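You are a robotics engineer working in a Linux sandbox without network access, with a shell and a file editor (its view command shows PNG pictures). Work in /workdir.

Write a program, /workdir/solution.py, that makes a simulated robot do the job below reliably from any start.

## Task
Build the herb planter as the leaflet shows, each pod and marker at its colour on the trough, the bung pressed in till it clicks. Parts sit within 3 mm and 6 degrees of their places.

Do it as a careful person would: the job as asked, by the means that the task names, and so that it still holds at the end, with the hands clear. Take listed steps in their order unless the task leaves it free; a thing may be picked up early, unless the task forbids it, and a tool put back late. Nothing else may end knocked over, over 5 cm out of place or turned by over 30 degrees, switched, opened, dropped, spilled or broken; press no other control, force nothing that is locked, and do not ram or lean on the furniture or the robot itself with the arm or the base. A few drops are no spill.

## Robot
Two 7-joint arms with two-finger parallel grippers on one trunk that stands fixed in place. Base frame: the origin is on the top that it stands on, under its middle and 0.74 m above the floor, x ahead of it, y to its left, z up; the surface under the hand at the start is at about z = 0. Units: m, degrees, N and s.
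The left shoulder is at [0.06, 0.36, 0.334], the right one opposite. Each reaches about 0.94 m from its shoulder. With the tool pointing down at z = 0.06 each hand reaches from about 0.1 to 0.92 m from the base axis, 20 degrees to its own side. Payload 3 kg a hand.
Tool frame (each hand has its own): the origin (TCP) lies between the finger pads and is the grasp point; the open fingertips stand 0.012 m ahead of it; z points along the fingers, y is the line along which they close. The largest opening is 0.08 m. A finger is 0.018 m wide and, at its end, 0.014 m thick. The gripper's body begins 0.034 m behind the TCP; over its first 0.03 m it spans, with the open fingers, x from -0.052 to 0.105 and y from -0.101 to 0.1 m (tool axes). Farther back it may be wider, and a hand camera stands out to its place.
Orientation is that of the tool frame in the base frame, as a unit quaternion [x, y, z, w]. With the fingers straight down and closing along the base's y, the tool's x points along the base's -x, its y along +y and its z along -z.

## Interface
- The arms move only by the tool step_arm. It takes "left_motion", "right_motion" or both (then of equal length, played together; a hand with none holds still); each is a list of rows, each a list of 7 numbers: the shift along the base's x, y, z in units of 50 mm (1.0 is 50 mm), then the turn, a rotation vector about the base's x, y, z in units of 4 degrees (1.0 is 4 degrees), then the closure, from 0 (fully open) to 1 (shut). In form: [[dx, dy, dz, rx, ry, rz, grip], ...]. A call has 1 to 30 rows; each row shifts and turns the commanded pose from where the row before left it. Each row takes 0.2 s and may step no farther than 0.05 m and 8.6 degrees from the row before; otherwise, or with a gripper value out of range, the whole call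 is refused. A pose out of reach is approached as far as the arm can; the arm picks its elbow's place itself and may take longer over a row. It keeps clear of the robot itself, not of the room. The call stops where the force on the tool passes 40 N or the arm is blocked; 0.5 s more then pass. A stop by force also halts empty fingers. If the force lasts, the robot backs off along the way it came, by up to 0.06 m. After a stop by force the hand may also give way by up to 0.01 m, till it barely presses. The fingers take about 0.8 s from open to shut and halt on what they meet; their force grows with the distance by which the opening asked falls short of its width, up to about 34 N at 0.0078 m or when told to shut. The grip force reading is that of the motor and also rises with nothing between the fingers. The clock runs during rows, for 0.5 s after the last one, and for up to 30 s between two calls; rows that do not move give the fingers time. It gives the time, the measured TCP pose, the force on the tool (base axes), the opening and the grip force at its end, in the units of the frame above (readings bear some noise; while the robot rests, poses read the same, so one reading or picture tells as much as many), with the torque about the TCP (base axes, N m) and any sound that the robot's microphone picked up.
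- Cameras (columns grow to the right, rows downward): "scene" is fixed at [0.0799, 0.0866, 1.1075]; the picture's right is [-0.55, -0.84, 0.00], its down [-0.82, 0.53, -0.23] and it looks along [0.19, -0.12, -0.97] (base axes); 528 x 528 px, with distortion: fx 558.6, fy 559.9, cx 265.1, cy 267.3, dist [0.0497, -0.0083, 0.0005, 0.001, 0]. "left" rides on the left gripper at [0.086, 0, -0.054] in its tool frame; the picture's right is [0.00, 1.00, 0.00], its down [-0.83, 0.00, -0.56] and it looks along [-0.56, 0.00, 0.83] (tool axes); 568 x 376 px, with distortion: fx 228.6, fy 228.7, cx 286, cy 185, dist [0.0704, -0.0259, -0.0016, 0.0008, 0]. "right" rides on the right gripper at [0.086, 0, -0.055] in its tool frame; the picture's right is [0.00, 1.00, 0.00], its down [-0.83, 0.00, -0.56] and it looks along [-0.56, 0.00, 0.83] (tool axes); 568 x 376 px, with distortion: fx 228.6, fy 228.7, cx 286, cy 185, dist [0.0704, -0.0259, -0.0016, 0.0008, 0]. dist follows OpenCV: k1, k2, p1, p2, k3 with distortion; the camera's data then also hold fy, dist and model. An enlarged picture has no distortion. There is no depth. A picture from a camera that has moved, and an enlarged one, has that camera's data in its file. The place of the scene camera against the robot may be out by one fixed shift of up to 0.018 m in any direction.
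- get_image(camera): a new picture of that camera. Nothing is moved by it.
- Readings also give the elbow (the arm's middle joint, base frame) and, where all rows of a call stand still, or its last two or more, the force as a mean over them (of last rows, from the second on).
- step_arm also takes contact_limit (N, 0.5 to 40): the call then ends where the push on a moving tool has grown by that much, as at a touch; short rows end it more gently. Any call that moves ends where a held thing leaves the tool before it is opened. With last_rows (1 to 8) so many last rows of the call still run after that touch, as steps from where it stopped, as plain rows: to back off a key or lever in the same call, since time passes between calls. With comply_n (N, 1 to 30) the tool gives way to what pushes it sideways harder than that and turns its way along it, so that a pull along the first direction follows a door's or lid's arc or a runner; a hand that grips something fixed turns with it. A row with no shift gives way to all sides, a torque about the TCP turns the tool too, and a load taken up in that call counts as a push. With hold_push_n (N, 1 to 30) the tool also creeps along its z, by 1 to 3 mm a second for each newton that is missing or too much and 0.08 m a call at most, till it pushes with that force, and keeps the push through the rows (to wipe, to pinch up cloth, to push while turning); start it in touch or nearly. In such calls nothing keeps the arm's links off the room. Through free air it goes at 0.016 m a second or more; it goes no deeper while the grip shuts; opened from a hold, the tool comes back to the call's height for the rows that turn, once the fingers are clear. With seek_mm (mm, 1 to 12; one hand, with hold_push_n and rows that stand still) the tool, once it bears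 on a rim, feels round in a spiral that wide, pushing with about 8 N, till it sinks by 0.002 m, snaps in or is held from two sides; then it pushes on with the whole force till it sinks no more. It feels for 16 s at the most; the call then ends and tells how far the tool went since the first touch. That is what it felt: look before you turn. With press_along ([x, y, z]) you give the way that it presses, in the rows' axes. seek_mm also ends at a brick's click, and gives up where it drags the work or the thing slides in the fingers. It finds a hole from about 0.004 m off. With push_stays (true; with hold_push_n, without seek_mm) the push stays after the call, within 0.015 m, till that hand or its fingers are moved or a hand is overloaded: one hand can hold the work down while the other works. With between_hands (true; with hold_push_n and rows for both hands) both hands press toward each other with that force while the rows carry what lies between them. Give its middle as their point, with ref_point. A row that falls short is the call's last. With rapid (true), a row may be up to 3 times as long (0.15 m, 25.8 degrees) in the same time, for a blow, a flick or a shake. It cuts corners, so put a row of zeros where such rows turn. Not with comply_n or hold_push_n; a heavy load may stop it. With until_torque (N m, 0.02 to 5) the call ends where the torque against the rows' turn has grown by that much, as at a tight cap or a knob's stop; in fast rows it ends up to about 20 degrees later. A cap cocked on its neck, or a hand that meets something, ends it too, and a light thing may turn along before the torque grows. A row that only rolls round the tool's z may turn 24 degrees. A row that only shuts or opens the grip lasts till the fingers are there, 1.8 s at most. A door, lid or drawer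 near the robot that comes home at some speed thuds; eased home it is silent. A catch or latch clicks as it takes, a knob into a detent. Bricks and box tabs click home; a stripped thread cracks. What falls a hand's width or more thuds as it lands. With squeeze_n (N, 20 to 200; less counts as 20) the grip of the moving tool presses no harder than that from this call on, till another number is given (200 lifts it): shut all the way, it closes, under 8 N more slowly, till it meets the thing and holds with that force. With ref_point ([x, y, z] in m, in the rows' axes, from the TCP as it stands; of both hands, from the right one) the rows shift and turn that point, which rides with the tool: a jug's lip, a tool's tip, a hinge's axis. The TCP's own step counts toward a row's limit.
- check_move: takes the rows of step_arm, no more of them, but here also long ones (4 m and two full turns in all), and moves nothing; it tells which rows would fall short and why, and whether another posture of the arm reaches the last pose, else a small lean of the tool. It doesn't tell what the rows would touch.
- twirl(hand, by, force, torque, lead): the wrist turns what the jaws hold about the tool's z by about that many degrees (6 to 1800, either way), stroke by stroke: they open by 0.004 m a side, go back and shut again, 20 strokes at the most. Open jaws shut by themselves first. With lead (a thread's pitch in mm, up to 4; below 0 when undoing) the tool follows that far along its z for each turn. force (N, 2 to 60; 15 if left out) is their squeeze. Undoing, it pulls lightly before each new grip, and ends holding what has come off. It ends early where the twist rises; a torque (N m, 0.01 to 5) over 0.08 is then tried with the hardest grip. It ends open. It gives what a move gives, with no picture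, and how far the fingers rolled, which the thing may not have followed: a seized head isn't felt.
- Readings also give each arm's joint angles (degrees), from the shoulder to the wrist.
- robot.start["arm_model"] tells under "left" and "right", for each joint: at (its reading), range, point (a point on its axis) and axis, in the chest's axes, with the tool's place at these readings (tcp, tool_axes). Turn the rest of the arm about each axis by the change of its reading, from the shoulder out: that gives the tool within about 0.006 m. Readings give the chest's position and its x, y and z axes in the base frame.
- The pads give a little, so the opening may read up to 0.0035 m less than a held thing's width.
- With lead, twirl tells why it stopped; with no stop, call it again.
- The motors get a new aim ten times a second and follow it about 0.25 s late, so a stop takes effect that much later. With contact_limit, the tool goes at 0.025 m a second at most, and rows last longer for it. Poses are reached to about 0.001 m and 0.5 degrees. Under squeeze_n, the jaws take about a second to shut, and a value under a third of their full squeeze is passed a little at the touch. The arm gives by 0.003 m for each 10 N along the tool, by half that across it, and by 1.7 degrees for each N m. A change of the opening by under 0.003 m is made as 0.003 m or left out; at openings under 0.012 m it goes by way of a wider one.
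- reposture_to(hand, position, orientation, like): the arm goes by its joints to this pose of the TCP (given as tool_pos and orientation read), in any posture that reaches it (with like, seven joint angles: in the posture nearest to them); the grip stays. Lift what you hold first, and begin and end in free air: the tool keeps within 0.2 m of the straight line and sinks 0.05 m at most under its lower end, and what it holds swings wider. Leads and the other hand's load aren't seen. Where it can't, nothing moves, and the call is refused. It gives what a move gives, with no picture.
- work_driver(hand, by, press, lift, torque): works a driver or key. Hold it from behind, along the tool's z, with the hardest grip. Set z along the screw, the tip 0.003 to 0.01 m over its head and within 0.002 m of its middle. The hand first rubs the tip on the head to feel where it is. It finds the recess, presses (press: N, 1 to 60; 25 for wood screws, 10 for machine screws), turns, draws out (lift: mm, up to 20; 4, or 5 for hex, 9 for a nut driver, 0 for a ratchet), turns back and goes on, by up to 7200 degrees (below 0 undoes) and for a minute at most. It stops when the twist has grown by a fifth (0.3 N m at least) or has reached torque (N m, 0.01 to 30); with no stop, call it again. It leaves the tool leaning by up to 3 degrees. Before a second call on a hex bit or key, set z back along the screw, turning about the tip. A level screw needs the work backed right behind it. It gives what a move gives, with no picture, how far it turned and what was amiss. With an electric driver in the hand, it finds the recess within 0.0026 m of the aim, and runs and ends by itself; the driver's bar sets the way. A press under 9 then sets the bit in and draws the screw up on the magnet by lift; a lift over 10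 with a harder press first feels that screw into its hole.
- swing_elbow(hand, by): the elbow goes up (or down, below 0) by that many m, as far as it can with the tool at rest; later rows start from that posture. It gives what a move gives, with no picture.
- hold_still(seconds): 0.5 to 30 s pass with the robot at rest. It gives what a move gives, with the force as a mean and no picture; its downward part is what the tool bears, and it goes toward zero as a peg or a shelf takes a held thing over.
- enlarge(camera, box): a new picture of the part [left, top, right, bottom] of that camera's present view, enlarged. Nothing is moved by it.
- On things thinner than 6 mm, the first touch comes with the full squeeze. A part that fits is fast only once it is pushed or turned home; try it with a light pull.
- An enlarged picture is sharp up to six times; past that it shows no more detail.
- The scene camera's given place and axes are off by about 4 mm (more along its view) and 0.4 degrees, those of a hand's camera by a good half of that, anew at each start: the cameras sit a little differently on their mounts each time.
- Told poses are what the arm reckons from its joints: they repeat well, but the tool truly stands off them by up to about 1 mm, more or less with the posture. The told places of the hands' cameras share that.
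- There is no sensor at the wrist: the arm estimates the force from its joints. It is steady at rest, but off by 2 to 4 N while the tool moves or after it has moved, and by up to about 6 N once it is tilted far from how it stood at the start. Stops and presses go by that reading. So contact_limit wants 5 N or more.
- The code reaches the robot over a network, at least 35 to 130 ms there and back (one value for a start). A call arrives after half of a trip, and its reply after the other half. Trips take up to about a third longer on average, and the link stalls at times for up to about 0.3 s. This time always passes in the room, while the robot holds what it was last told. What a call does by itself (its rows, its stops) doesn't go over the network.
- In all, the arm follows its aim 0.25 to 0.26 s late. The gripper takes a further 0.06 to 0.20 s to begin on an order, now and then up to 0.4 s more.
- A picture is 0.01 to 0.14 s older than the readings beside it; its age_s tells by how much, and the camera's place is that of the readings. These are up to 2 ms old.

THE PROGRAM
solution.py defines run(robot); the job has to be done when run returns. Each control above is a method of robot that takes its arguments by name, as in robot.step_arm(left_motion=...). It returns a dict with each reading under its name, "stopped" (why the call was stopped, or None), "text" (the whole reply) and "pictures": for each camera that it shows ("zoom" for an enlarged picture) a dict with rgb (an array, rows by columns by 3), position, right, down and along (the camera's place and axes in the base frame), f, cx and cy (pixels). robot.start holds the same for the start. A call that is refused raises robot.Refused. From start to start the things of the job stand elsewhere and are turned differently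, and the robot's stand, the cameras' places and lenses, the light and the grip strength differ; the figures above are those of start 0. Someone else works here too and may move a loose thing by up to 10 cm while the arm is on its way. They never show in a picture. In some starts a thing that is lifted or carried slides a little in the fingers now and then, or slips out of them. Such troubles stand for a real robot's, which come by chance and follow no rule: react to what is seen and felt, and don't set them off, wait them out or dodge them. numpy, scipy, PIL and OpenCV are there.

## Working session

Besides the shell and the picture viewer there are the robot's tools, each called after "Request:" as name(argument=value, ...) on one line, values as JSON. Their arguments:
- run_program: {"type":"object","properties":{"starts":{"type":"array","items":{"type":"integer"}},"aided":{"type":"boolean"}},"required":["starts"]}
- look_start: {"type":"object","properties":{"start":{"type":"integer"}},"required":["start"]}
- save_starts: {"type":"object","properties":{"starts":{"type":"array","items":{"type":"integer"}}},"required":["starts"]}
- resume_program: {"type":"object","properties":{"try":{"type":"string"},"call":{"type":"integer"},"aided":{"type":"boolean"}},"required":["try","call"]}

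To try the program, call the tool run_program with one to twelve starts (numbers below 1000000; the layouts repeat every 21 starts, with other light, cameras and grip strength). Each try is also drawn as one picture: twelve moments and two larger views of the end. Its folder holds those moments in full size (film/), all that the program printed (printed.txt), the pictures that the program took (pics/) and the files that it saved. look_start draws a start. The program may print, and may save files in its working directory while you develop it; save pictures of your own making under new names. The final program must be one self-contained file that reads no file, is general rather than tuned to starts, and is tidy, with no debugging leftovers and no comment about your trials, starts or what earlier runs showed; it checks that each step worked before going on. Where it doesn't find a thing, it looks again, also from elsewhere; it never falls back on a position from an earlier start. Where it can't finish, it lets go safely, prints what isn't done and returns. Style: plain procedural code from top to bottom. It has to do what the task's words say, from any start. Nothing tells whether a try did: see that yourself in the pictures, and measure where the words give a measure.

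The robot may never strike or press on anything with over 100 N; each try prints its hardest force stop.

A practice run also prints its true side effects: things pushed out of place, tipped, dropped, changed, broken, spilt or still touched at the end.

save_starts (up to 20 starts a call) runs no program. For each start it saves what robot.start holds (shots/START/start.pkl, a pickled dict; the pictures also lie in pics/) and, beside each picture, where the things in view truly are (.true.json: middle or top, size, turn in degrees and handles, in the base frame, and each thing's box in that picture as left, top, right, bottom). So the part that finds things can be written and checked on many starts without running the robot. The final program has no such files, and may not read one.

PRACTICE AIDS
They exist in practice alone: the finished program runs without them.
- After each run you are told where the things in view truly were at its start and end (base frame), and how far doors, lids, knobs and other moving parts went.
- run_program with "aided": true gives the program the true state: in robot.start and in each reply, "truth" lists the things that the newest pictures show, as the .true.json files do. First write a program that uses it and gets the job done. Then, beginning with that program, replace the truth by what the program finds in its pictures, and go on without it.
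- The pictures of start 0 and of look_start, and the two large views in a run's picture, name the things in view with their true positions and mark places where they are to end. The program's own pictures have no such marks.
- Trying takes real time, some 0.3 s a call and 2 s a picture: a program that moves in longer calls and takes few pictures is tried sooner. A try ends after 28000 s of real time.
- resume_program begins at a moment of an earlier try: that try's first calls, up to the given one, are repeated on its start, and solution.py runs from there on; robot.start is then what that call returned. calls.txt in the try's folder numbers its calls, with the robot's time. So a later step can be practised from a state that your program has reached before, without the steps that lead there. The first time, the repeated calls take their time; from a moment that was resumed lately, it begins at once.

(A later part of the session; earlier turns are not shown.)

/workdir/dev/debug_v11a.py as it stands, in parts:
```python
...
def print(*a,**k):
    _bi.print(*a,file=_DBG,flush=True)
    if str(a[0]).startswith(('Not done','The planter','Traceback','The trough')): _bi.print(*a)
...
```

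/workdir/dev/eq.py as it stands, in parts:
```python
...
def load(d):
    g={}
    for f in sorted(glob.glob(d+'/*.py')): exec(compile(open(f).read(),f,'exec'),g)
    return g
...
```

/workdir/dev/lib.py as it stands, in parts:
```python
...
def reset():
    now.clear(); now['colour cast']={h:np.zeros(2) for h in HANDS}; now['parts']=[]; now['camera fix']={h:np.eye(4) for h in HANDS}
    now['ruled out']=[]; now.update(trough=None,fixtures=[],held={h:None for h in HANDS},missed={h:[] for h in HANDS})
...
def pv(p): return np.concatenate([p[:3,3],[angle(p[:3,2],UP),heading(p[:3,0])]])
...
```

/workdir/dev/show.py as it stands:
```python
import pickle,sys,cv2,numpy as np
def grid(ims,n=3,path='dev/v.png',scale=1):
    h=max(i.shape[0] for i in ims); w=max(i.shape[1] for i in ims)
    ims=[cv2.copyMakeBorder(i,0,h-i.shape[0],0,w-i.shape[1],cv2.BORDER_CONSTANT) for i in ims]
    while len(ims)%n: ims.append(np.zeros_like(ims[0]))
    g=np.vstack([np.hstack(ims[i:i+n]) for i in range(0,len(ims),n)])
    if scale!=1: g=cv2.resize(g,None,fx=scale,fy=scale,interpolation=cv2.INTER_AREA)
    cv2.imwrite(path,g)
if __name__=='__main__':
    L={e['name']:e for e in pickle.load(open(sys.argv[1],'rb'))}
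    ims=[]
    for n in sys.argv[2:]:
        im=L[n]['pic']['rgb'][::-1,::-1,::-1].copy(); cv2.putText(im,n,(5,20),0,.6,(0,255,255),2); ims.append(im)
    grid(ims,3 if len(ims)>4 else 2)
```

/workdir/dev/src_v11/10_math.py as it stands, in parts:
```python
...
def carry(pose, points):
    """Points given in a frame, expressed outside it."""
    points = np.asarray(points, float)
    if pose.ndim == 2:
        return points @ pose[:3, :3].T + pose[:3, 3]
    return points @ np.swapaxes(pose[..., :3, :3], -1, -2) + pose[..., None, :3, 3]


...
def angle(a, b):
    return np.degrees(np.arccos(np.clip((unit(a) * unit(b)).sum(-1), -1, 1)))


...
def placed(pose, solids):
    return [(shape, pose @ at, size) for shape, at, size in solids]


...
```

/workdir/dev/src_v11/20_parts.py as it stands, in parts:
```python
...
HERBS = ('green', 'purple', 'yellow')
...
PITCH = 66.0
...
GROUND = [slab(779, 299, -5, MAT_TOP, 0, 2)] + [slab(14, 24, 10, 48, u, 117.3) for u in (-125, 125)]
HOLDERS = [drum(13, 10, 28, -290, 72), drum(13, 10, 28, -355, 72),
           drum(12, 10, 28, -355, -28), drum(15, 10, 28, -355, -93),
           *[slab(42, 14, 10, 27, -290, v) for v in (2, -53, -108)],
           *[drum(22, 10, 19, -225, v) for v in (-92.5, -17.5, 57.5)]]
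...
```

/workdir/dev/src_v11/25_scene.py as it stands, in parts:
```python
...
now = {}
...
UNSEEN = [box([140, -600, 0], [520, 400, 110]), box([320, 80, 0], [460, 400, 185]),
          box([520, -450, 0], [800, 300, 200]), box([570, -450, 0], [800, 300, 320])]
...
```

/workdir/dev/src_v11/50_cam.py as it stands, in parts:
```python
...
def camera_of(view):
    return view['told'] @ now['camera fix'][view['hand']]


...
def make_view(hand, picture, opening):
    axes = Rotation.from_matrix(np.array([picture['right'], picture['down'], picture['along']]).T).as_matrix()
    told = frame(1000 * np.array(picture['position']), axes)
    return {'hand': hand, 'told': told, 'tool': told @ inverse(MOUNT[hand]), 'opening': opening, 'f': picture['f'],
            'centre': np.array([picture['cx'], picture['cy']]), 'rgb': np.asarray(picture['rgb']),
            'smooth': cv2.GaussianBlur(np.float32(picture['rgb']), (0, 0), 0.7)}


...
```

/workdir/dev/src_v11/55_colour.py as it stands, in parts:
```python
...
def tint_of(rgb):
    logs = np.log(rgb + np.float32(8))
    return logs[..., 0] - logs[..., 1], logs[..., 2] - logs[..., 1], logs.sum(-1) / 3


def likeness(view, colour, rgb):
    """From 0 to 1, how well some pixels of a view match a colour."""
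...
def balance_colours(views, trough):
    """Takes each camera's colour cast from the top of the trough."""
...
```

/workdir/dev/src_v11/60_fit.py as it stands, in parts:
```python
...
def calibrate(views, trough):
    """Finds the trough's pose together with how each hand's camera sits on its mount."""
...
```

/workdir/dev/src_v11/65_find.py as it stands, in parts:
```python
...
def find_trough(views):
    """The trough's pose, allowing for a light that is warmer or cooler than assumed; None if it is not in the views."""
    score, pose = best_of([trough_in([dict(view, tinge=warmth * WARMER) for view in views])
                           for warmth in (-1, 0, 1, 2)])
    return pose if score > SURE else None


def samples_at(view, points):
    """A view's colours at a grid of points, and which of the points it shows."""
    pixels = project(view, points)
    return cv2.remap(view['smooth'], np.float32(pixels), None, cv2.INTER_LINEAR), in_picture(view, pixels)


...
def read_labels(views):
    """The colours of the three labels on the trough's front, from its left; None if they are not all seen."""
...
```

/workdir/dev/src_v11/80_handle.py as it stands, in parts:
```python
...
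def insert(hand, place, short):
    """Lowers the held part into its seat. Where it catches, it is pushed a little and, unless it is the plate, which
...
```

```bash
cd /workdir; cat >> dev/lib.py <<'E'
import json
def plain_views(d,hands):
    """views of a non-debug run; hands: string of l/r per zoom picture"""
    fs=sorted(glob.glob(d+'/pics/*_zoom.png'),key=lambda f:int(f.split('/')[-1].split('_')[0]))
    out=[]
    for f,h in zip(fs,hands):
        if h=='-': continue
        c=json.load(open(f[:-3]+'json')); c['rgb']=cv2.imread(f)[:,:,::-1].copy()
        v=make_view({'l':'left','r':'right'}[h],c,80); v['id']=len(out); out.append(v)
    return out
E
cat > dev/t183.py <<'E'
exec(open('/workdir/dev/lib.py').read())
reset(); now['fixtures']=UNSEEN
V=plain_views('runs/074_start183','ll'+'llllll'+'rrrrrrrr')
t=find_trough(V[:2]); print(pv(t))
now['mat']=t; balance_colours(V,t); print(now['colour cast'])
now['mat']=now['trough']=calibrate(V,t); balance_colours(V,now['trough']); print(pv(now['trough']),now['colour cast'])
now['fixtures']=placed(now['mat'],GROUND+HOLDERS)
print(read_labels(V))
patch = np.stack(np.broadcast_arrays(np.arange(-21.0, 22, 3), -53.5, np.array([[25.0], [28.0]])), -1)
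for v in V:
    eye=camera_of(v)[:3,3]; a=angle(eye - now['trough'][:3, 3], -now['trough'][:3, 1])
    if a>80: continue
    for k in range(3):
        c,s=samples_at(v,carry(now['trough'], patch + [(k - 1) * PITCH, 0, 0]))
        if s.any(): print(v['id'],round(a),k,c[s].mean(0),np.array(tint_of(2*c[s])).mean(1),[(likeness(v,h,2*c)*s).sum().round(1) for h in HERBS])
E
export OMP_NUM_THREADS=1 OPENBLAS_NUM_THREADS=1; python3 dev/t183.py
```

```text
[ 329.05 -171.53   -2.58    0.11  -92.19]
{'left': array([-0.01,  0.01]), 'right': array([-0.03,  0.01])}
[ 328.83 -170.23   -1.46    0.05  -92.38] {'left': array([-0.  ,  0.01]), 'right': array([-0.03,  0.01])}
None
2 64 0 [49.59 62.75 40.57] [-0.22 -0.41  4.68] [np.float32(11.1), np.float32(0.0), np.float32(0.0)]
2 64 1 [59.64 50.96 55.53] [0.15 0.08 4.77] [np.float32(0.0), np.float32(3.7), np.float32(0.0)]
2 64 2 [85.59 71.67 38.04] [ 0.16 -0.59  4.88] [np.float32(0.0), np.float32(0.0), np.float32(1.2)]
3 64 0 [48.35 60.98 39.49] [-0.22 -0.4   4.66] [np.float32(10.4), np.float32(0.0), np.float32(0.0)]
3 64 1 [56.62 48.71 52.93] [0.14 0.08 4.73] [np.float32(0.0), np.float32(3.6), np.float32(0.0)]
3 64 2 [80.97 67.78 35.36] [ 0.16 -0.6   4.82] [np.float32(0.0), np.float32(0.0), np.float32(1.9)]
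9 78 0 [59.6  67.96 53.54] [-0.12 -0.22  4.85] [np.float32(0.0), np.float32(0.0), np.float32(0.0)]
9 78 1 [68.51 67.35 64.62] [ 0.02 -0.04  4.95] [np.float32(0.0), np.float32(0.0), np.float32(0.0)]
9 78 2 [81.11 76.11 56.52] [ 0.06 -0.28  5.  ] [np.float32(0.0), np.float32(0.0), np.float32(0.0)]
```

```bash
cd /workdir; cat >> dev/t183.py <<'E'
ims=[]
for v in V[2:4]:
    g=np.stack(np.broadcast_arrays(np.arange(-120,120,.25), -53.5, np.arange(75,0,-.25)[:,None]), -1)
    c,s=samples_at(v,carry(now['trough'],g)); im=np.clip(c*2,0,255).astype('uint8')[:,:,::-1].copy()
    for z in (25,28): cv2.line(im,(0,int((75-z)*4)),(60,int((75-z)*4)),(0,0,255))
    ims.append(im)
grid(ims,1)
E
export OMP_NUM_THREADS=1 OPENBLAS_NUM_THREADS=1; python3 dev/t183.py >/dev/null; grep -n "trough" src/20_parts.py; ls -d runs/*/ | wc -l; ls runs/*/log.pkl | wc -l
```

```text
20:    'trough': [('trough', slab(330, 105, TOP - 0.1, TOP)), ('mark', slab(200.7, 58.7, TOP, TOP + 0.02, 0, 8)),
66:# The mat, the stands of the lamp bar, the holders and what stands in them, in the frame of the trough as it is found.
77:# Where each kind belongs on the trough (the height of its bottom) and the height of the rim that it has to pass.
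81:# The parts that stand out of the finished trough, where they can be knocked off.
240
147
```

View /workdir/dev/v.png

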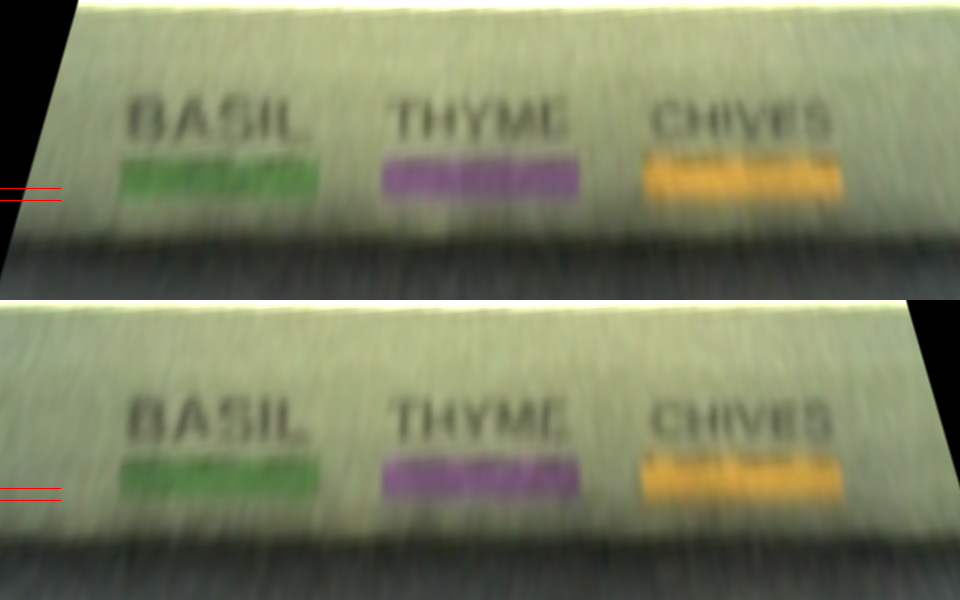

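```bash
cd /workdir; cat > dev/lab_all.py <<'E'
exec(open('/workdir/dev/lib.py').read())
import os
part=int(sys.argv[1]); seen=set(); out={}
ds=[]
for d in sorted(glob.glob('runs/0[3-7]*_start*'),reverse=True):
    s=int(d.split('start')[1])
    if s in seen or len(glob.glob(d+'/pics/*_zoom.png'))<16: continue
    seen.add(s); ds.append(d)
print(len(ds))
for d in ds[part::2]:
    reset(); now['fixtures']=UNSEEN
    try:
        V=plain_views(d,'llllllllrrrrrrrr')
        t=find_trough(V[:2])
        if t is None: print(d,'no trough'); continue
        now['mat']=t; balance_colours(V,t); now['mat']=now['trough']=calibrate(V,t); balance_colours(V,now['trough'])
        out[d]=dict(trough=now['trough'],fix=now['camera fix'],cast=now['colour cast'])
    except Exception as e: print(d,repr(e))
pickle.dump(out,open('dev/lab%d.pkl'%part,'wb'))
E
export OMP_NUM_THREADS=1 OPENBLAS_NUM_THREADS=1; time (python3 dev/lab_all.py 0 & python3 dev/lab_all.py 1; wait)
```

```text
Still running in the background as job /tmp/bash_jobs.1000/4bd09cd6b8ec (pid 22002).
```

```bash
cd /workdir; cat runs/074_start184/printed.txt; cat src/80_handle.py
```

```text
Setback: the dome is not where it was.
Setback: the purple marker has slipped out of the fingers.
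Setback: the bung is not where it was.
Setback: the bung is not where it was.
Setback: the bung is not where it was.
Setback: the bung is not where it was.
Setback: the bung is not where it was.
Setback: the bung is not where it was.
Setback: the bung is not where it was.
Setback: the bung is not where it was.
Setback: the bung is not where it was.
Setback: the bung is not where it was.
Setback: the bung is not where it was.
Setback: the bung is not where it was.
Setback: the bung is not where it was.
Setback: the bung is not where it was.
Setback: the bung is not where it was.
Setback: the bung is not where it was.
Not done: bung, tube, float, post, post, bar.
# ---------------------------------------------------------------- taking and placing

GENTLE_GRIP, FIRM_GRIP = 20, 200
TOUCH = 7
LIGHT_PUSH, JAM = 10, 25
BUNG_PUSHES = (30, 35, 40)
SHUT_TIPS = 12.8
LOW_EYE = TOP + 55

# The plate's way in: how far its lowest corner is from its place along, across and up, and the plate's two tilts.
PLATE_WAY = [(2.5, 2.5, 10, 2, 7), (2.5, 2.5, 3, 2, 7), (-1.2, 2.5, 3, 2, 7), (-1.2, 2.5, 3, 0, 7),
             (-0.5, -1.4, 3, 0, 7), (-0.5, -1.4, 3, 0, 0), (-0.3, -0.5, 3, 0, 0)]


def go_to(hand, joints):
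    there = travel(hand, joints)
    play(hand, [np.zeros(6)] * (1 if there else 5))
    if not there:
        raise Setback('the %s arm found no free way' % hand)


def come_down(hand, tool, way, height, leeway=0):
    """Lines the tool up with a pose where it is, then comes down along a way to a height over it, slowly at the end.
    Gives how far above that height it has ended, as after a touch; some leeway may be allowed for that."""
    start = aim_of(hand)
    above = max(height, (start[:3, 3] - tool[:3, 3]) @ way)
    stops = [start] + [shifted(tool, way * level) for level in (above, min(above, max(height, 7)), height)]
    rows = [row for one, two, stride in zip(stops, stops[1:], (5, 4.5, 1.5)) for row in rows_to(one, two, stride)]
    play(hand, rows + [np.zeros(6)], contact_limit=TOUCH + 2)
    miss = (tool_of(hand) - stops[-1])[:3, 3]
    if np.linalg.norm(miss - way * np.clip(miss @ way, 0, leeway)) > 3.2:
        now['missed'][hand].append(tool)
        raise Setback('the %s hand was held up on its way down' % hand)
    return miss @ way


def rise(hand):
    """Takes a hand, with what it holds, straight up until it is clear of everything; after a stop it starts anew."""
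    for _ in range(3):
        scene = scene_for(hand)
        tools = np.array([shifted(tool_of(hand), height * UP) for height in range(0, 260, 10)])
        clear = ball_gap(scene['solids'], tools, scene['balls']) > 19
        top = tools[clear.argmax() if clear.any() else 12]
        slow = shifted(tools[0], UP * min(18, top[2, 3] - tools[0][2, 3]))
        if clear[0] or not play(hand, rows_to(tools[0], slow, 6) + rows_to(slow, top, 15) + [np.zeros(6)]):
            return


def refit(views, part, spreads):
    """Corrects a loose part's pose from close views. One that stood square is taken to stand so still, unless they
    speak against it; in its holder it cannot lean far. If the last view should show it and does not, it is lost."""
    kind, hiders = part['kind'], solids_around(part)
    if fit(views[-1:], kind, part['pose'], [[0.1] * 6], hiders)[2] < 20:
        return
    score, pose = rated(views, part, part['pose'], spreads)
    if score < SURE:
        other_score, other = best_rest(views, part, pose, (0, MAT_TOP, TOP))
        if other_score > max(SURE, 1.3 * score):
            score, pose = other_score, other
    score, pose = grounded(views, part, score, pose)
    if tilt_of(part['pose']) < 1 < tilt_of(pose):
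        square = rated(views, part, part['pose'], [[*spread[:2], 1, 0.2, 0.2, spread[5]] for spread in spreads])
        homes = np.reshape(HOLDER_PLACES.get(family(kind), []), (-1, 3))
        in_holder = (np.linalg.norm(carry(now['mat'], homes) - square[1][:3, 3], axis=1) < 5).any()
        leans = not (in_holder and tilt_of(pose) > 6) and outdoes(views, kind, pose, square[1], hiders)
        if square[0] > LIKELY and not leans:
            score, pose = square
    if min(score, fit(views[-1:], kind, pose, [[0.5] * 6], hiders, slack=0.5)[0]) < 0.8 * LIKELY:
        lose(part, 'is not where it was')
    part['pose'] = levelled(kind, pose)


def take(plan):
    """Looks at a part from above, then from nearer, grips it and lifts it."""
    part, hand, hold = plan['part'], plan['hand'], plan['hold']
    kind = part['kind']
    set_jaws(hand, hold['width'] + SPARE_OPENING)
    go_to(hand, plan['joints'])
    pose, way, views = plan['pose'], unit((plan['top'] - plan['tool'])[:3, 3]), []
    for height, spreads in ((24, [[6, 6, 2, 5, 5, 8], [2, 2, 1.5, 4, 4, 3]]), (0, [[1.5, 1.5, 1.5, 3, 3, 2]])):
        views.append(close_up(hand, box_of(part), 6 + height / 2))
        refit(views, part, spreads)
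        pose = spun_like(kind, part['pose'], pose)
        tool = pose @ hold['tool']
        balls = np.vstack([PALM_BALLS, finger_balls(opening_of(hand))])
        if np.linalg.norm((tool - plan['tool'])[:3, 3]) > 12 or ball_gap(solids_around(part), tool, balls) < -1.5:
            raise Setback('the %s has to be taken another way' % kind)
        if come_down(hand, tool, way, height, hold['leeway']) > 0.8 and not height:
            play(hand, [np.append(0.8 * way, np.zeros(3)), np.zeros(6)])
    for squeeze in (GENTLE_GRIP, FIRM_GRIP) if kind in ('bar', 'post', 'bung') else (GENTLE_GRIP,):
        set_jaws(hand, 0, squeeze_n=squeeze)
    if not -4 < opening_of(hand) - hold['width'] < 2:
        set_jaws(hand, max(opening_of(hand), hold['width']) + SPARE_OPENING)
        now['missed'][hand].append(tool)
        raise Setback('the fingers did not close on the %s' % kind)
    in_hand = inverse(tool_of(hand)) @ pose
    in_hand[1, 3] -= carry(in_hand, hold['tool'][:3, 3])[1]
    part.update({'in hand': in_hand, 'gripped': in_hand, 'hold': hold, 'width': opening_of(hand),
                 'bound for': plan['goal']['step'], 'has stuck': False})
    now['held'][hand] = part
    attempt(rise, hand)


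def look_in_hand(hand, views):
    """Measures how the part sits in the fingers: as it was gripped, unless the pictures show that it has slid or,
    beyond that, turned."""
    part, tool = now['held'][hand], tool_of(hand)
    kind, hiders, gripped = part['kind'], things_around(part), tool @ part['gripped']
    close = [0.8, 0.6, 0.8, 0.6, 0.5, 0.6]
    _, pose, _ = fit(views, kind, gripped, [close], hiders, tool, 0.15)
    for spreads in ([[2, 0.6, 3.5, 0.6, 0.5, 0.6], close], [[4, 1, 5, 2, 10, 3], [1.5, 0.6, 1.5, 1, 3, 1]]):
        _, rival, _ = best_of([fit(views, kind, shifted(gripped, -drop * UP), spreads, hiders, tool, 0.15)
                               for drop in (1, 6, 12)])
        if outdoes(views, kind, rival, pose, hiders):
            pose, part['gripped'] = rival, inverse(tool) @ rival
    part.update({'pose': pose, 'in hand': inverse(tool) @ pose})


def track_trough(views, part):
    """Corrects the trough's pose from close views round a part; tells whether they show it. The farther it seems to
    have moved, the better the match has to be."""
    hiders = [solid for other in now['parts'] if other['pose'] is not None
              for solid in placed(other['pose'], solids_of(other['kind']))]
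    pivot = frame([*part['pose'][:2, 3], TOP], now['trough'][:3, :3])
    spreads = [[3, 3, 1, 0.1, 0.1, 1], [0.7, 0.7, 0.7, 0.1, 0.1, 0.3]]
    score, pose, seen = fit(views, 'trough', now['trough'], spreads, hiders, pivot, 0.15)
    moved = np.linalg.norm(carry(pose, corners_of('trough')) - carry(now['trough'], corners_of('trough')), axis=1).max()
    if score > LIKELY + min(moved, 4.5) / 20 and seen > 12:
        set_trough(pose)
        return True
    return False


def look_at_trough(hand, views):
    """Gives how the trough's pose has changed, by some views or else by a wider one. If it has gone from its place,
    it is sought anew."""
    before, part = now['trough'], now['held'][hand]
    if not (track_trough(views, part) or track_trough([close_up(hand, carry(before, corners_of('trough')))], part)):
        regain_trough(hand)
        raise Setback('the trough was not where it had been')
    return now['trough'] @ inverse(before)


def peer_from(hand, offset):
    """Measures the trough from a little way off, where it shows better, and comes back; gives how it has changed."""
    row = np.append(offset, np.zeros(3)) / 4
    play(hand, [row] * 4 + [np.zeros(6)] * 2)
    change = look_at_trough(hand, [])
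    play(hand, [-row] * 4 + [np.zeros(6)] * 2)
    return change


def eye_height(hand):
    return (tool_of(hand) @ MOUNT[hand])[2, 3]


def line_up(hand, pose, step):
    """Looks at the held part and its seat, comes down to just over the rim, and looks again until the part stands
    square over it. Gives the part's pose at the seat as it is seen from there. The bar hides its seat, and a camera
    that is nearly level with the trough's top cannot tell where a seat is, so these look from elsewhere first."""
    part = now['held'][hand]
    kind, planned = part['kind'], part['in hand']
    depth = depth_of(kind) if step else 0
    if step and kind == 'bar':
        pose = peer_from(hand, -55 * now['trough'][:3, 1]) @ pose
    elif step and eye_height(hand) < LOW_EYE + 3:
        pose = peer_from(hand, (LOW_EYE + 45 - eye_height(hand)) * UP) @ pose
    for look in range(4):
        views = [close_up(hand, box_of(part))]
        seat_shows = step and kind != 'bar' and eye_height(hand) > LOW_EYE
        if seat_shows:
            mouth = [(x, y, depth + z) for x in (-30, 30) for y in (-30, 30) for z in (0, 20)]
            views.append(close_up(hand, carry(pose, mouth)))
        look_in_hand(hand, views)
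        if seat_shows:
            pose = look_at_trough(hand, views) @ pose
        if np.linalg.norm(turn_between(planned, part['in hand'])) > 6:
            raise Setback('the %s has turned in the fingers' % kind)
        pose = spun_like(kind, pose, part['pose'])
        askew = np.linalg.norm(turn_between(part['pose'], pose))
        if look and askew < 0.3 + 0.15 * look and np.linalg.norm((pose - part['pose'])[:2, 3]) < 2:
            break
        come_down(hand, pose @ inverse(part['in hand']), UP, depth + 5)
    return pose


def sink(hand, place):
    """Takes the TCP over a place, then down to it until it touches, slowly at both ends; gives how far short it is."""
    start = aim_of(hand)
    over = frame([*place[:2], start[2, 3]], start[:3, :3])
    way = max(0, start[2, 3] - place[2] + 1.5)
    stops = [shifted(over, -UP * depth) for depth in (0, min(9, way), max(min(9, way), way - 6), way)]
    rows = rows_to(start, over, 2)
    for upper, lower, stride in zip(stops, stops[1:], (1, 3.5, 1)):
        rows += rows_to(upper, lower, stride)
    play(hand, rows + [np.zeros(6)], contact_limit=TOUCH)
    return tool_of(hand)[2, 3] - place[2]


def tuck_in(hand, pose):
    """Gets the plate, which has hardly any play, past the rim: a corner dips in first, then an end and a side are
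    slid to their walls and laid level. Gives the TCP's place for the plate's seat."""
    in_hand = now['held'][hand]['in hand']
    sides = np.sign([inverse(in_hand)[0, 3], inverse(in_hand)[1, 0], 1])
    corner, tools = corners_of('plate')[-1] * sides * [1, 1, 0], [aim_of(hand)]
    for along, across, up, pitch, roll in PLATE_WAY:
        tipped = frame(corner + sides * [-along, -across, up], rot(1, sides[0] * pitch) @ rot(0, -sides[1] * roll))
        tools.append(pose @ tipped @ frame(-corner) @ inverse(in_hand))
    rows = [row for one, two in zip(tools, tools[1:]) for row in rows_to(one, two, 1)]
    if play(hand, rows + [np.zeros(6)], contact_limit=2 * TOUCH):
        raise Setback('the plate has caught on the rim')
    return tools[-1][:3, 3] - PLATE_WAY[-1][2] * UP


def insert(hand, place, short):
    """Lowers the held part into its seat. Where it catches, it is pushed a little and, unless it is the plate, which
    would jam, it feels round. One that stops well inside for a second time may have slid in the fingers, and is left
    for a look to judge."""
    part = now['held'][hand]
    kind, depth = part['kind'], depth_of(part['kind'])
    usual = (short + 1.5, short + max(2, depth / 7))
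    wanted, allowed = {'plate': (0.6, 0.6), 'bung': (depth - 2, depth - 2)}.get(kind, usual)
    if part['has stuck']:
        allowed = max(allowed, 0.4 * depth)
    left = sink(hand, place)
    if left > wanted:
        play(hand, [np.zeros(6)] * 6, hold_push_n=LIGHT_PUSH, press_along=[0, 0, -1])
        left = sink(hand, np.append(aim_of(hand)[:2, 3], place[2]))
    if left > allowed and kind != 'plate':
        play(hand, [np.zeros(6)] * 3, hold_push_n=LIGHT_PUSH, seek_mm=3, press_along=[0, 0, -1], contact_limit=JAM)
        left = sink(hand, np.append(aim_of(hand)[:2, 3], place[2]))
    if left > allowed:
        part['has stuck'] = True
        raise Setback('the %s stuck %.0f mm short of its seat' % (kind, left))


def let_go(hand):
    """Eases off before opening, or the hand would spring down onto what lies under the fingertips."""
    part = now['held'][hand]
    spring = np.clip((tool_of(hand) - aim_of(hand))[2, 3], 0, 3)
    play(hand, [[0, 0, spring + 0.3, 0, 0, 0]])
    set_jaws(hand, part['width'] + SPARE_OPENING)
    now['held'][hand] = None
    rise(hand)
    part['pose'] = levelled(part['kind'], settled(part))


def put(hand, goal):
    """Carries the held part over its goal, lines it up, lowers it until it sits, and lets go."""
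    part, step = now['held'][hand], goal['step']
    kind = part['kind']
    holds = [{'tool': inverse(part['in hand']), 'width': part['width']}]
    if np.abs(carry(part['hold']['tool'] @ part['in hand'], corners_of(kind)) - corners_of(kind)).max() < 3:
        holds.append(part['hold'])
    stances = (stance(hand, part, ways_to_put(part, hold, goal), joints_of(hand)) for hold in holds)
    chosen = next(filter(None, stances), None)
    if chosen is None:
        raise Setback('the %s cannot be put there as it is held' % kind)
    go_to(hand, chosen['joints'])
    short = chosen['pose'][2, 3] - seat_pose(step)[2, 3] if step else 0
    pose = line_up(hand, shifted(chosen['pose'], -short * UP), step)
    place = pose[:3, 3] - tool_of(hand)[:3, :3] @ part['in hand'][:3, 3]
    now['heard'], part['bound for'] = '', step
    if step:
        insert(hand, tuck_in(hand, pose) if kind == 'plate' else place, short)
    else:
        sink(hand, place)
    let_go(hand)
    part['shifts'] += 1
    if step:
        part.update(pose=levelled(kind, pose), seat=None if step['spare'] else step, checked=False)


def carry_to_spot(hand):
    """Takes the held part over a free spot, turning it only about the vertical."""
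    part = now['held'][hand]
    middle = box_of(part).mean(0)
    tools = [frame([*spot[:2], middle[2]], rot(2, yaw)) @ shifted(tool_of(hand), -middle)
             for spot in free_spots(part, 5) for yaw in range(0, 360, 30)]
    joints = best_posture(hand, tools) if tools else None
    if joints is not None:
        go_to(hand, joints)


def set_down(hand):
    """Frees a hand of its part on a free spot: in one of the ways that it can rest, or failing that as it is held."""
    part = now['held'][hand]
    for tilt in sorted(RESTS[family(part['kind'])], key=lambda rest: abs(rest - tilt_of(part['pose']))):
        for goal in resting_goals(part, tilt) if now['held'][hand] else []:
            if now['held'][hand]:
                attempt(put, hand, goal)
    if now['held'][hand]:
        attempt(carry_to_spot, hand)
    if now['held'][hand]:
        part['bound for'] = None
        sink(hand, tool_of(hand)[:3, 3] - UP * (box_of(part)[:, 2].min() + 5))
        let_go(hand)
        lose(part, 'has been set down as it was held')


def attempt(action, *arguments):
    """Gives an action's result, or None after a setback, from which the hands back off."""
    try:
        return action(*arguments)
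    except Setback as setback:
        print('Setback: %s.' % setback)
    for hand in HANDS:
        attempt(rise, hand)
    return None


def has_clicked():
    return 'snap' in now['heard'] or 'click' in now['heard']


def press_home(part, push):
    """Presses the bung with the shut fingertips until it clicks or, unheard, stands no higher than when it is home."""
    head = corners_of('bung')[-1, 2] + SHUT_TIPS
    ways = ways_to_take(part, {'tool': frame([0, 0, head + depth_of('bung') + 2], DOWN), 'width': -SPARE_OPENING})
    stances = {hand: stance(hand, part, ways, joints_of(hand)) for hand in HANDS}
    chosen = cheapest(dict(option, hand=hand) for hand, option in stances.items() if option)
    if chosen is None:
        raise Setback('the bung cannot be reached')
    hand, home = chosen['hand'], np.append(chosen['tool'][:2, 3], SEAT_HEIGHTS['bung'][0] + head)
    set_jaws(hand, 0, squeeze_n=GENTLE_GRIP)
    go_to(hand, chosen['joints'])
    come_down(hand, chosen['tool'], UP, 3)
    sink(hand, home)
    play(hand, [[0, 0, -1, 0, 0, 0]] * 26, contact_limit=push)
    left = tool_of(hand)[2, 3] - home[2]
    rise(hand)
    if not has_clicked() and abs(left) > 1.5:
        raise Setback('the bung has not clicked home')
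    return True


def seated_pose(views, part):
    """How well some views show a part that has been put on its seat, and its pose there."""
    track_trough(views, part)
    kind, hiders = part['kind'], solids_around(part)
    seated = fit(views, kind, part['pose'], [[1.2, 1.2, 1.2, 1.5, 1.5, 1]], hiders)
    spreads = [[4, 4, 5, 7, 7, 2], [1.5, 1.5, 1.5, 2, 2, 1]]
    loose = best_of([fit(views, kind, shifted(part['pose'], height * UP), spreads, hiders) for height in (0, 7, 14)])
    score, pose, seen = loose if outdoes(views, kind, loose[1], seated[1], hiders) else seated
    return score * min(1, seen / 20), pose


def confirm(part):
    """Checks in a picture that a part sits at its seat, and from other sides as well if there is doubt, if it has
    stuck before, or if it is the bar, whose far end does not show from where it was let go."""
    hands = sorted(HANDS, key=lambda hand: np.linalg.norm((tool_of(hand) - part['pose'])[:3, 3]))
    score, pose = seated_pose([close_up(hands[0], box_of(part), 25)], part)
    views, more = [], views_round(part, hands)
    fewest = 2 if part['has stuck'] else 1 if part['kind'] == 'bar' else 0
    for count in range(3):
        if score > SURE and sits_at(part['seat'], pose) and count >= fewest:
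            return
        views += islice(more, 1)
        score, pose = seated_pose(views, part)
    if score < (SURE + LIKELY) / 2:
        lose(part, 'does not show at its seat')
    if not sits_at(part['seat'], pose):
        part.update(pose=levelled(part['kind'], pose), seat=None)
        raise Setback('the %s does not sit right' % part['kind'])
```

```bash
cd /workdir; wc -l runs/074_start184/calls.txt; tail -3 runs/074_start184/calls.txt; ls runs/074_start184/pics/*zoom.png | wc -l; python3 - <<'E'
import cv2
im=cv2.imread('runs/074_start184/film.png'); print(im.shape); cv2.imwrite('dev/v.png',im[600:])
E
```

```text
889 runs/074_start184/calls.txt
887 1840.4 s reposture_to
888 1842.7 s reposture_to
889 1843.5 s reposture_to
255
(1000, 1280, 3)
```

View /workdir/dev/v.png

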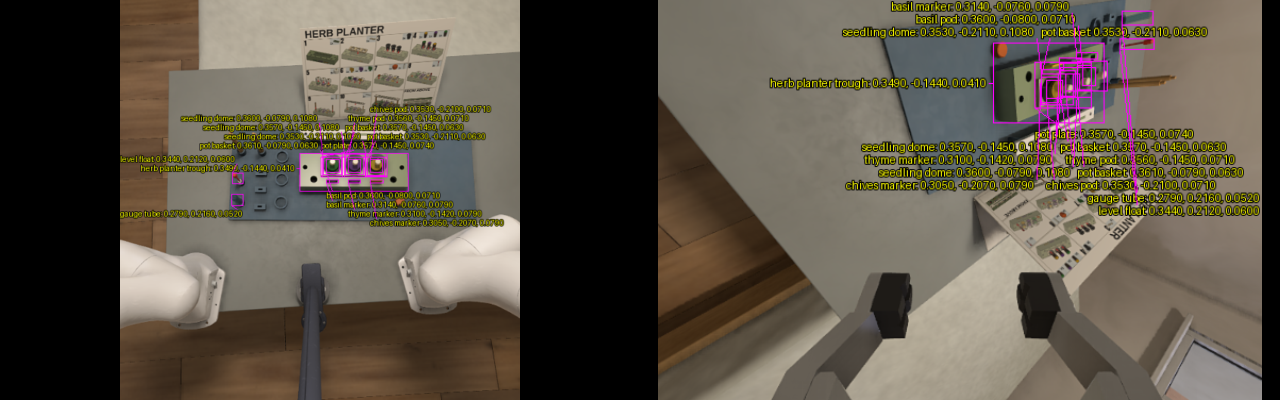

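```bash
cd /workdir; python3 - <<'E'
import sys,glob,cv2
sys.path.insert(0,'dev')
from show import grid
fs=sorted(glob.glob('runs/074_start184/pics/*_zoom.png'),key=lambda f:int(f.split('/')[-1].split('_')[0]))
ims=[]
for i in range(len(fs)-16,len(fs)):
    im=cv2.resize(cv2.imread(fs[i])[::-1,::-1],(312,207),interpolation=cv2.INTER_AREA); cv2.putText(im,str(i),(3,14),0,.5,(0,255,255),1); ims.append(im)
grid(ims,4)
E
grep -n "bung" src/20_parts.py src/70_plan.py src/25_scene.py; cat /tmp/bash_jobs.1000/4bd09cd6b8ec/stdout
```

```text
src/20_parts.py:28:    'bung': [('orange', drum(13.75, 8, 19.6)), ('orange', drum(13.75, 19.6, 20.6, top_radius=12.75)),
src/20_parts.py:79:                'bung': (64, TOP), 'tube': (18, TOP), 'float': (18, 102), 'post': (18, TOP), 'bar': (176, 188)}
src/20_parts.py:86:         'bung': [0, 61, 90, 180], 'tube': [0, 90], 'float': [0, 90], 'post': [0, 90], 'bar': [0, 90, 180]}
src/70_plan.py:10:    'bung': [((0, 0, 15), 27.5, 6, 0), ((0, 0, 4), 21.2, 8, 10)],
```

View /workdir/dev/v.png

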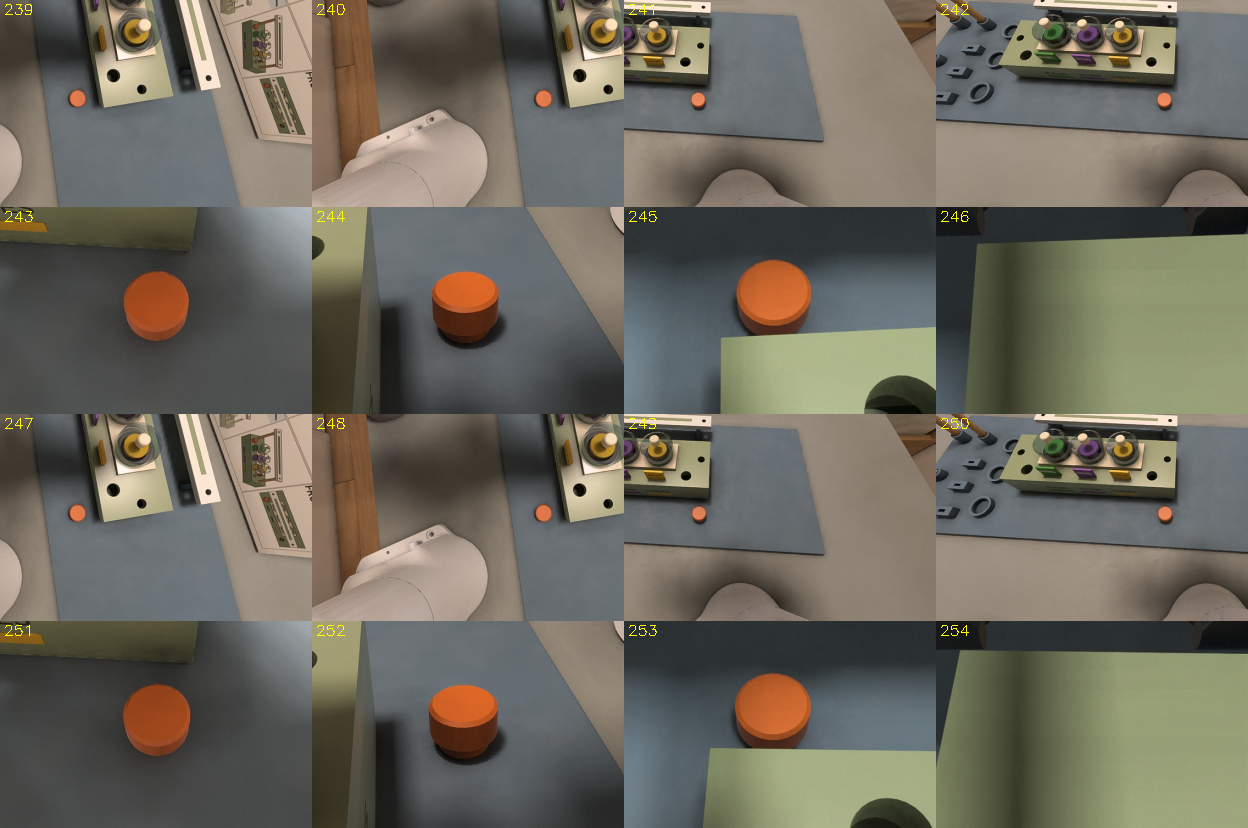

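```bash
cd /workdir; cat src/25_scene.py; sed -n 95,154p src/10_math.py; sed -n 15,86p src/20_parts.py
```

```text
# ---------------------------------------------------------------- what stands where

# What is known at the moment: the robot's last readings, the hands' state and the things' poses.
now = {}

# The robot's own fixed parts, the table, and the space below, beyond and above that travelling arms stay out of.
BODY = ([box([-160, -35, 90], [82, 35, 150]), drum(52, 0, 100), box([-400, -35, 100], [30, 35, 450]),
         box([-400, -50, 450], [-40, 50, 1100])]
        + [solid for y in (-360, 360) for solid in (drum(78, 0, 145, 60, y), box([-100, y - 92, 0], [76, y + 92, 14]))])
TABLE = box([-400, -1200, -100], [1000, 1200, 0])
FENCE = [box([100, -700, 0], [700, 500, 76]), box([790, -1200, 0], [1300, 1200, 1500]),
         box([-400, -1200, 920], [1300, 1200, 1500])]

# Room left for the kit and the leaflet until they have been seen. The leaflet is always the last of the fixtures.
UNSEEN = [box([140, -600, 0], [520, 400, 110]), box([320, 80, 0], [460, 400, 185]),
          box([520, -450, 0], [800, 300, 200]), box([570, -450, 0], [800, 300, 320])]


class Setback(Exception):
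    """Something did not go as planned, and the step has to be tried afresh."""


def things_around(part=None):
    """The trough and the parts whose places are known, but for one, as solids."""
    solids = [] if now['trough'] is None else placed(now['trough'], TROUGH_WALLS)
    for other in now['parts']:
        if other is not part and other['pose'] is not None:
            solids += placed(other['pose'], solids_of(other['kind']))
    return solids


def leaflet_solids():
    return now['fixtures'][-1:]


def solids_around(part=None):
    return [TABLE] + BODY + now['fixtures'] + things_around(part)


def lost_parts():
    return [part for part in now['parts'] if part['pose'] is None]


def parts_at(step):
    return [part for part in now['parts'] if part['seat'] is step]


def doubt(families):
    """Has the seated parts of some families checked again."""
    for part in now['parts']:
        part['checked'] &= family(part['kind']) not in families


def haunts():
    """The columns of space in which the lost parts were last seen."""
    clouds = [carry(part['last pose'], corners_of(part['kind'])) for part in lost_parts()
              if part['last pose'] is not None]
    return [box([*(cloud.min(0)[:2] - 5), 0], np.minimum(cloud.max(0) + 5, [1e4, 1e4, 190])) for cloud in clouds]


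def box_of(part):
    return carry(part['pose'], corners_of(part['kind']))


def lose(part, why):
    part.update({'last pose': part['pose'], 'pose': None, 'seat': None, 'searches': 0})
    raise Setback('the %s %s' % (part['kind'], why))


def support_gap(part, pose):
    """How far a part in this pose floats over what could bear it; negative where it sinks in. In the opening that
    it was bound for, it can be at any height, unless another one sits there by now."""
    if part['bound for'] and all(other is part for other in parts_at(part['bound for'])):
        x, y, z = (pose - seat_pose(part['bound for']))[:3, 3]
        if np.hypot(x, y) < 10 and -4 < z < depth_of(part['kind']) and tilt_of(pose) < 30:
            return 0
    bearers = [TABLE] + BODY + placed(now['mat'], GROUND) + leaflet_solids() + things_around(part)
    cores = [at[:3, 3] for _, at, _ in solids_of(part['kind'])]
    return distance(bearers, carry(pose, np.vstack([surface_of(part['kind']), cores])), 30).min()


def settled(part):
    """The pose in which a part that has been let go comes to rest."""
    kind, pose = part['kind'], part['pose']
    tilt = nearest_rest(kind, tilt_of(pose))
    axes = tip_onto(pose[:3, 2], rot(2, heading(pose[:3, 2])) @ rot(1, tilt) @ UP) @ pose[:3, :3]
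    rest = frame(carry(pose, middle_of(kind)) - axes @ middle_of(kind), axes)
    return shifted(rest, -UP * support_gap(part, rest))


def seat_pose(step):
    return now['trough'] @ frame([*step['place'], SEAT_HEIGHTS[family(step['kind'])][0]])


def sits_at(step, pose):
    """Whether a part in this pose has both of its ends at a step's seat, as nearly as the cameras can tell."""
    kind, on_seat = step['kind'], inverse(seat_pose(step)) @ pose
    ends = np.outer([0, 1], [0, 0, corners_of(kind)[-1, 2]]) if is_round(kind) else corners_of(kind)
    misses = [np.linalg.norm(carry(on_seat, ends @ rot(2, half_turn)) - ends, axis=1) for half_turn in (0, 180)]
    return tilt_of(on_seat) < 5 and any(miss.mean() < 3.5 and miss.max() < 6 for miss in misses)


def load_balls(kind, in_hand):
    points = carry(in_hand, surface_of(kind, 11.0))
    return np.hstack([points, np.full((len(points), 1), 2.0)])


def set_trough(pose):
    """Notes the trough's pose; the parts that sit on it go along."""
    for part in now['parts']:
        if part['seat'] is not None:
            part['pose'] = pose @ inverse(now['trough']) @ part['pose']
    now['trough'] = pose
    return [(shape, pose @ at, size) for shape, at, size in solids]


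def distance(solids, points, cap=1000.0):
    """Signed distance from points to the nearest of some boxes and drums, up to a cap."""
    flat = points.reshape(-1, 3).astype(np.float32)
    best = np.full(len(flat), cap, np.float32)
    columns = np.ascontiguousarray(flat.T)
    low, high = columns.min(1), columns.max(1)
    for shape, at, size in solids:
        reach = np.abs(at[:3, :3]) @ (size if shape == 'box' else [size[:2].max(), size[:2].max(), size[2]]) + cap
        if (at[:3, 3] - reach > high).any() or (at[:3, 3] + reach < low).any():
            continue
        near = np.abs(columns[0] - np.float32(at[0, 3])) < reach[0]
        near &= np.abs(columns[1] - np.float32(at[1, 3])) < reach[1]
        near &= np.abs(columns[2] - np.float32(at[2, 3])) < reach[2]
        index = np.flatnonzero(near)
        x, y, z = at[:3, :3].T @ (columns[:, index] - at[:3, 3:])
        if shape == 'drum':
            over = np.array([np.hypot(x, y) - np.interp(z, [-size[2], size[2]], size[:2]), np.abs(z) - size[2]])
        else:
            over = np.abs([x, y, z]) - size[:, None]
        gap = np.sqrt((np.maximum(over, 0) ** 2).sum(0)) + np.minimum(over.max(0), 0)
        best[index] = np.minimum(best[index], gap)
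    return best.reshape(points.shape[:-1])


def ray_entry(solid, eye, directions):
    """How far rays go before they enter a solid; infinite where they miss it."""
    shape, at, size = solid
    start, way = (eye - at[:3, 3]) @ at[:3, :3], directions @ at[:3, :3] + 1e-12
    one, two = (-size - start) / way, (size - start) / way
    near, far = np.minimum(one, two), np.maximum(one, two)
    if shape == 'box':
        depth = near.max(1)
        return np.where((depth <= far.min(1)) & (depth > 0), depth, np.inf)
    slope = (size[1] - size[0]) / (2 * size[2])
    radius, growth = size[:2].mean() + slope * start[2], slope * way[:, 2]
    a, b = (way[:, :2] ** 2).sum(1) - growth ** 2, way[:, :2] @ start[:2] - radius * growth
    c = start[:2] @ start[:2] - radius ** 2
    near, far, square = near[:, 2], far[:, 2], b * b - a * c
    side = (-b - np.sqrt(np.abs(square))) / (a + 1e-15)
    depth = np.where(a * near ** 2 + 2 * b * near + c <= 0, near,
                     np.where((square > 0) & (side >= near) & (side <= far), side, np.inf))
    return np.where(depth > 0, depth, np.inf)


def hidden(solids, eye, points):
    """Which points lie behind a solid, seen from the eye."""
    ranges = np.linalg.norm(points - eye, axis=1)
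    directions = (points - eye) / ranges[:, None]
    covered = np.zeros(len(points), bool)
    if len(solids) and len(points):
        centres = np.array([at[:3, 3] for _, at, _ in solids]) - eye
        along = np.clip(centres @ directions.T, 0, ranges)
        misses = (centres ** 2).sum(1)[:, None] - along * (2 * centres @ directions.T - along)
        for solid, miss in zip(solids, misses.min(1)):
            if miss < solid[2] @ solid[2]:
                covered |= ray_entry(solid, eye, directions) < ranges - 1
    return covered
    return 'mark', drum(radius, height - 0.02, height + 0.02, x, y)


# Each kind of part as coloured pieces, standing upright on its own origin. A mark is drawn on a face.
PIECES = {
    'trough': [('trough', slab(330, 105, TOP - 0.1, TOP)), ('mark', slab(200.7, 58.7, TOP, TOP + 0.02, 0, 8)),
               hole(7.18, TOP, -148, 8), hole(7.18, TOP, 148, 8),
               hole(10.9, TOP, -121, -30), hole(10.07, TOP, 121, -30),
               *[('mark', slab(12.5, 4.5, TOP, TOP + 0.02, k * PITCH, -39)) for k in (-1, 0, 1)]],
    'plate': [('cream', slab(199.8, 57.6, 0, 15))] + [hole(21.4, z, k * PITCH) for k in (-1, 0, 1) for z in (0, 15)],
    'basket': [('black', drum(25.9, 47, 55)), ('black', drum(16.95, 0, 47, top_radius=21)), hole(19.45, 55)],
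    'dome': [('cream', drum(8, 39, 51.6)), ('cream', drum(8, 51.6, 53, top_radius=6.5)), ('clear', drum(29.5, 0, 34)),
             ('clear', drum(29.5, 34, 39, top_radius=24))],
    'bung': [('orange', drum(13.75, 8, 19.6)), ('orange', drum(13.75, 19.6, 20.6, top_radius=12.75)),
             ('orange', drum(10.6, 1.5, 8)), ('orange', drum(9.1, 0, 1.5, top_radius=10.6))],
    'tube': [('teal', drum(7.2, 0, 84)), ('glass', drum(9.8, 0.3, 83.7))],
    'float': [('red', drum(6.3, 80.2, 100)), ('red', drum(4.1, 78, 80.2, top_radius=6.3)), ('red', drum(2.4, 22, 78)),
              ('white', drum(6.7, 1, 22)), ('white', drum(5.7, 0, 1, top_radius=6.7))],
    'post': [('wood', drum(7, 2, 158)), ('wood', drum(5.5, 0, 2, top_radius=7)), ('wood', drum(4, 158, 168.5)),
             ('wood', drum(4, 168.5, 170, top_radius=2.7))],
    'bar': [('white', slab(330, 32, 0, 13)), ('mark', slab(240, 8, 13.4, 13.42)),
            *[hole(4.57, z, x) for x in (-148, 148) for z in (0, 13)]],
}
for herb in HERBS:
    PIECES[herb + ' pod'] = [(herb, drum(17.4, 54, 62)), (herb, drum(17.4, 62, 63, top_radius=16.3)),
                             ('brown', drum(17.38, 43, 54)), ('brown', drum(13.6, 1, 43, top_radius=17.38)),
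                             ('brown', drum(12.5, 0, 1, top_radius=13.6))]
    PIECES[herb + ' marker'] = [(herb, slab(33.8, 3.5, 16.25, 45.8)), (herb, slab(12, 3.5, 0.2, 16.25))]


def solids_of(kind):
    return [solid for colour, solid in PIECES[kind] if colour != 'mark']


@lru_cache(None)
def corners_of(kind):
    """The corners of the box that just holds a part."""
    halves = [(at[:3, 3], size if shape == 'box' else np.array([size[:2].max(), size[:2].max(), size[2]]))
              for shape, at, size in solids_of(kind)]
    ends = np.min([middle - half for middle, half in halves], 0), np.max([middle + half for middle, half in halves], 0)
    return np.array([[ends[i][0], ends[j][1], ends[k][2]] for i in (0, 1) for j in (0, 1) for k in (0, 1)])


def middle_of(kind):
    return corners_of(kind).mean(0)


def span_of(kind):
    return np.ptp(corners_of(kind), axis=0).max()


# The mat, the stands of the lamp bar, the holders and what stands in them, in the frame of the trough as it is found.
GROUND = [slab(779, 299, -5, MAT_TOP, 0, 2)] + [slab(14, 24, 10, 48, u, 117.3) for u in (-125, 125)]
HOLDERS = [drum(13, 10, 28, -290, 72), drum(13, 10, 28, -355, 72),
           drum(12, 10, 28, -355, -28), drum(15, 10, 28, -355, -93),
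           *[slab(42, 14, 10, 27, -290, v) for v in (2, -53, -108)],
           *[drum(22, 10, 19, -225, v) for v in (-92.5, -17.5, 57.5)]]
HOLDER_PLACES = {'post': [(-290, 72, 10), (-355, 72, 10)], 'float': [(-355, -28, 10)], 'tube': [(-355, -93, 10)],
                 'marker': [(-290, v, 11) for v in (2, -53, -108)], 'bar': [(0, 117.3, 49)]}
TROUGH_WALLS = [box([-165, -52.5, 0], [165, -21.4, TOP]), box([-165, 37.4, 0], [165, 52.5, TOP]), slab(330, 105, 0, 18),
                box([-165, -52.5, 0], [-100.4, 52.5, TOP]), box([100.4, -52.5, 0], [165, 52.5, TOP])]

# Where each kind belongs on the trough (the height of its bottom) and the height of the rim that it has to pass.
SEAT_HEIGHTS = {'plate': (66, TOP), 'basket': (35, 81), 'pod': (39, 90), 'dome': (81, 102), 'marker': (56, TOP),
                'bung': (64, TOP), 'tube': (18, TOP), 'float': (18, 102), 'post': (18, TOP), 'bar': (176, 188)}

# The parts that stand out of the finished trough, where they can be knocked off.
STANDING = ('dome', 'marker', 'float', 'post')

# The tilts at which each kind can come to rest.
RESTS = {'plate': [0, 90], 'basket': [0, 80, 180], 'pod': [0, 84, 180], 'dome': [0, 90, 139], 'marker': [0, 90],
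         'bung': [0, 61, 90, 180], 'tube': [0, 90], 'float': [0, 90], 'post': [0, 90], 'bar': [0, 90, 180]}
```

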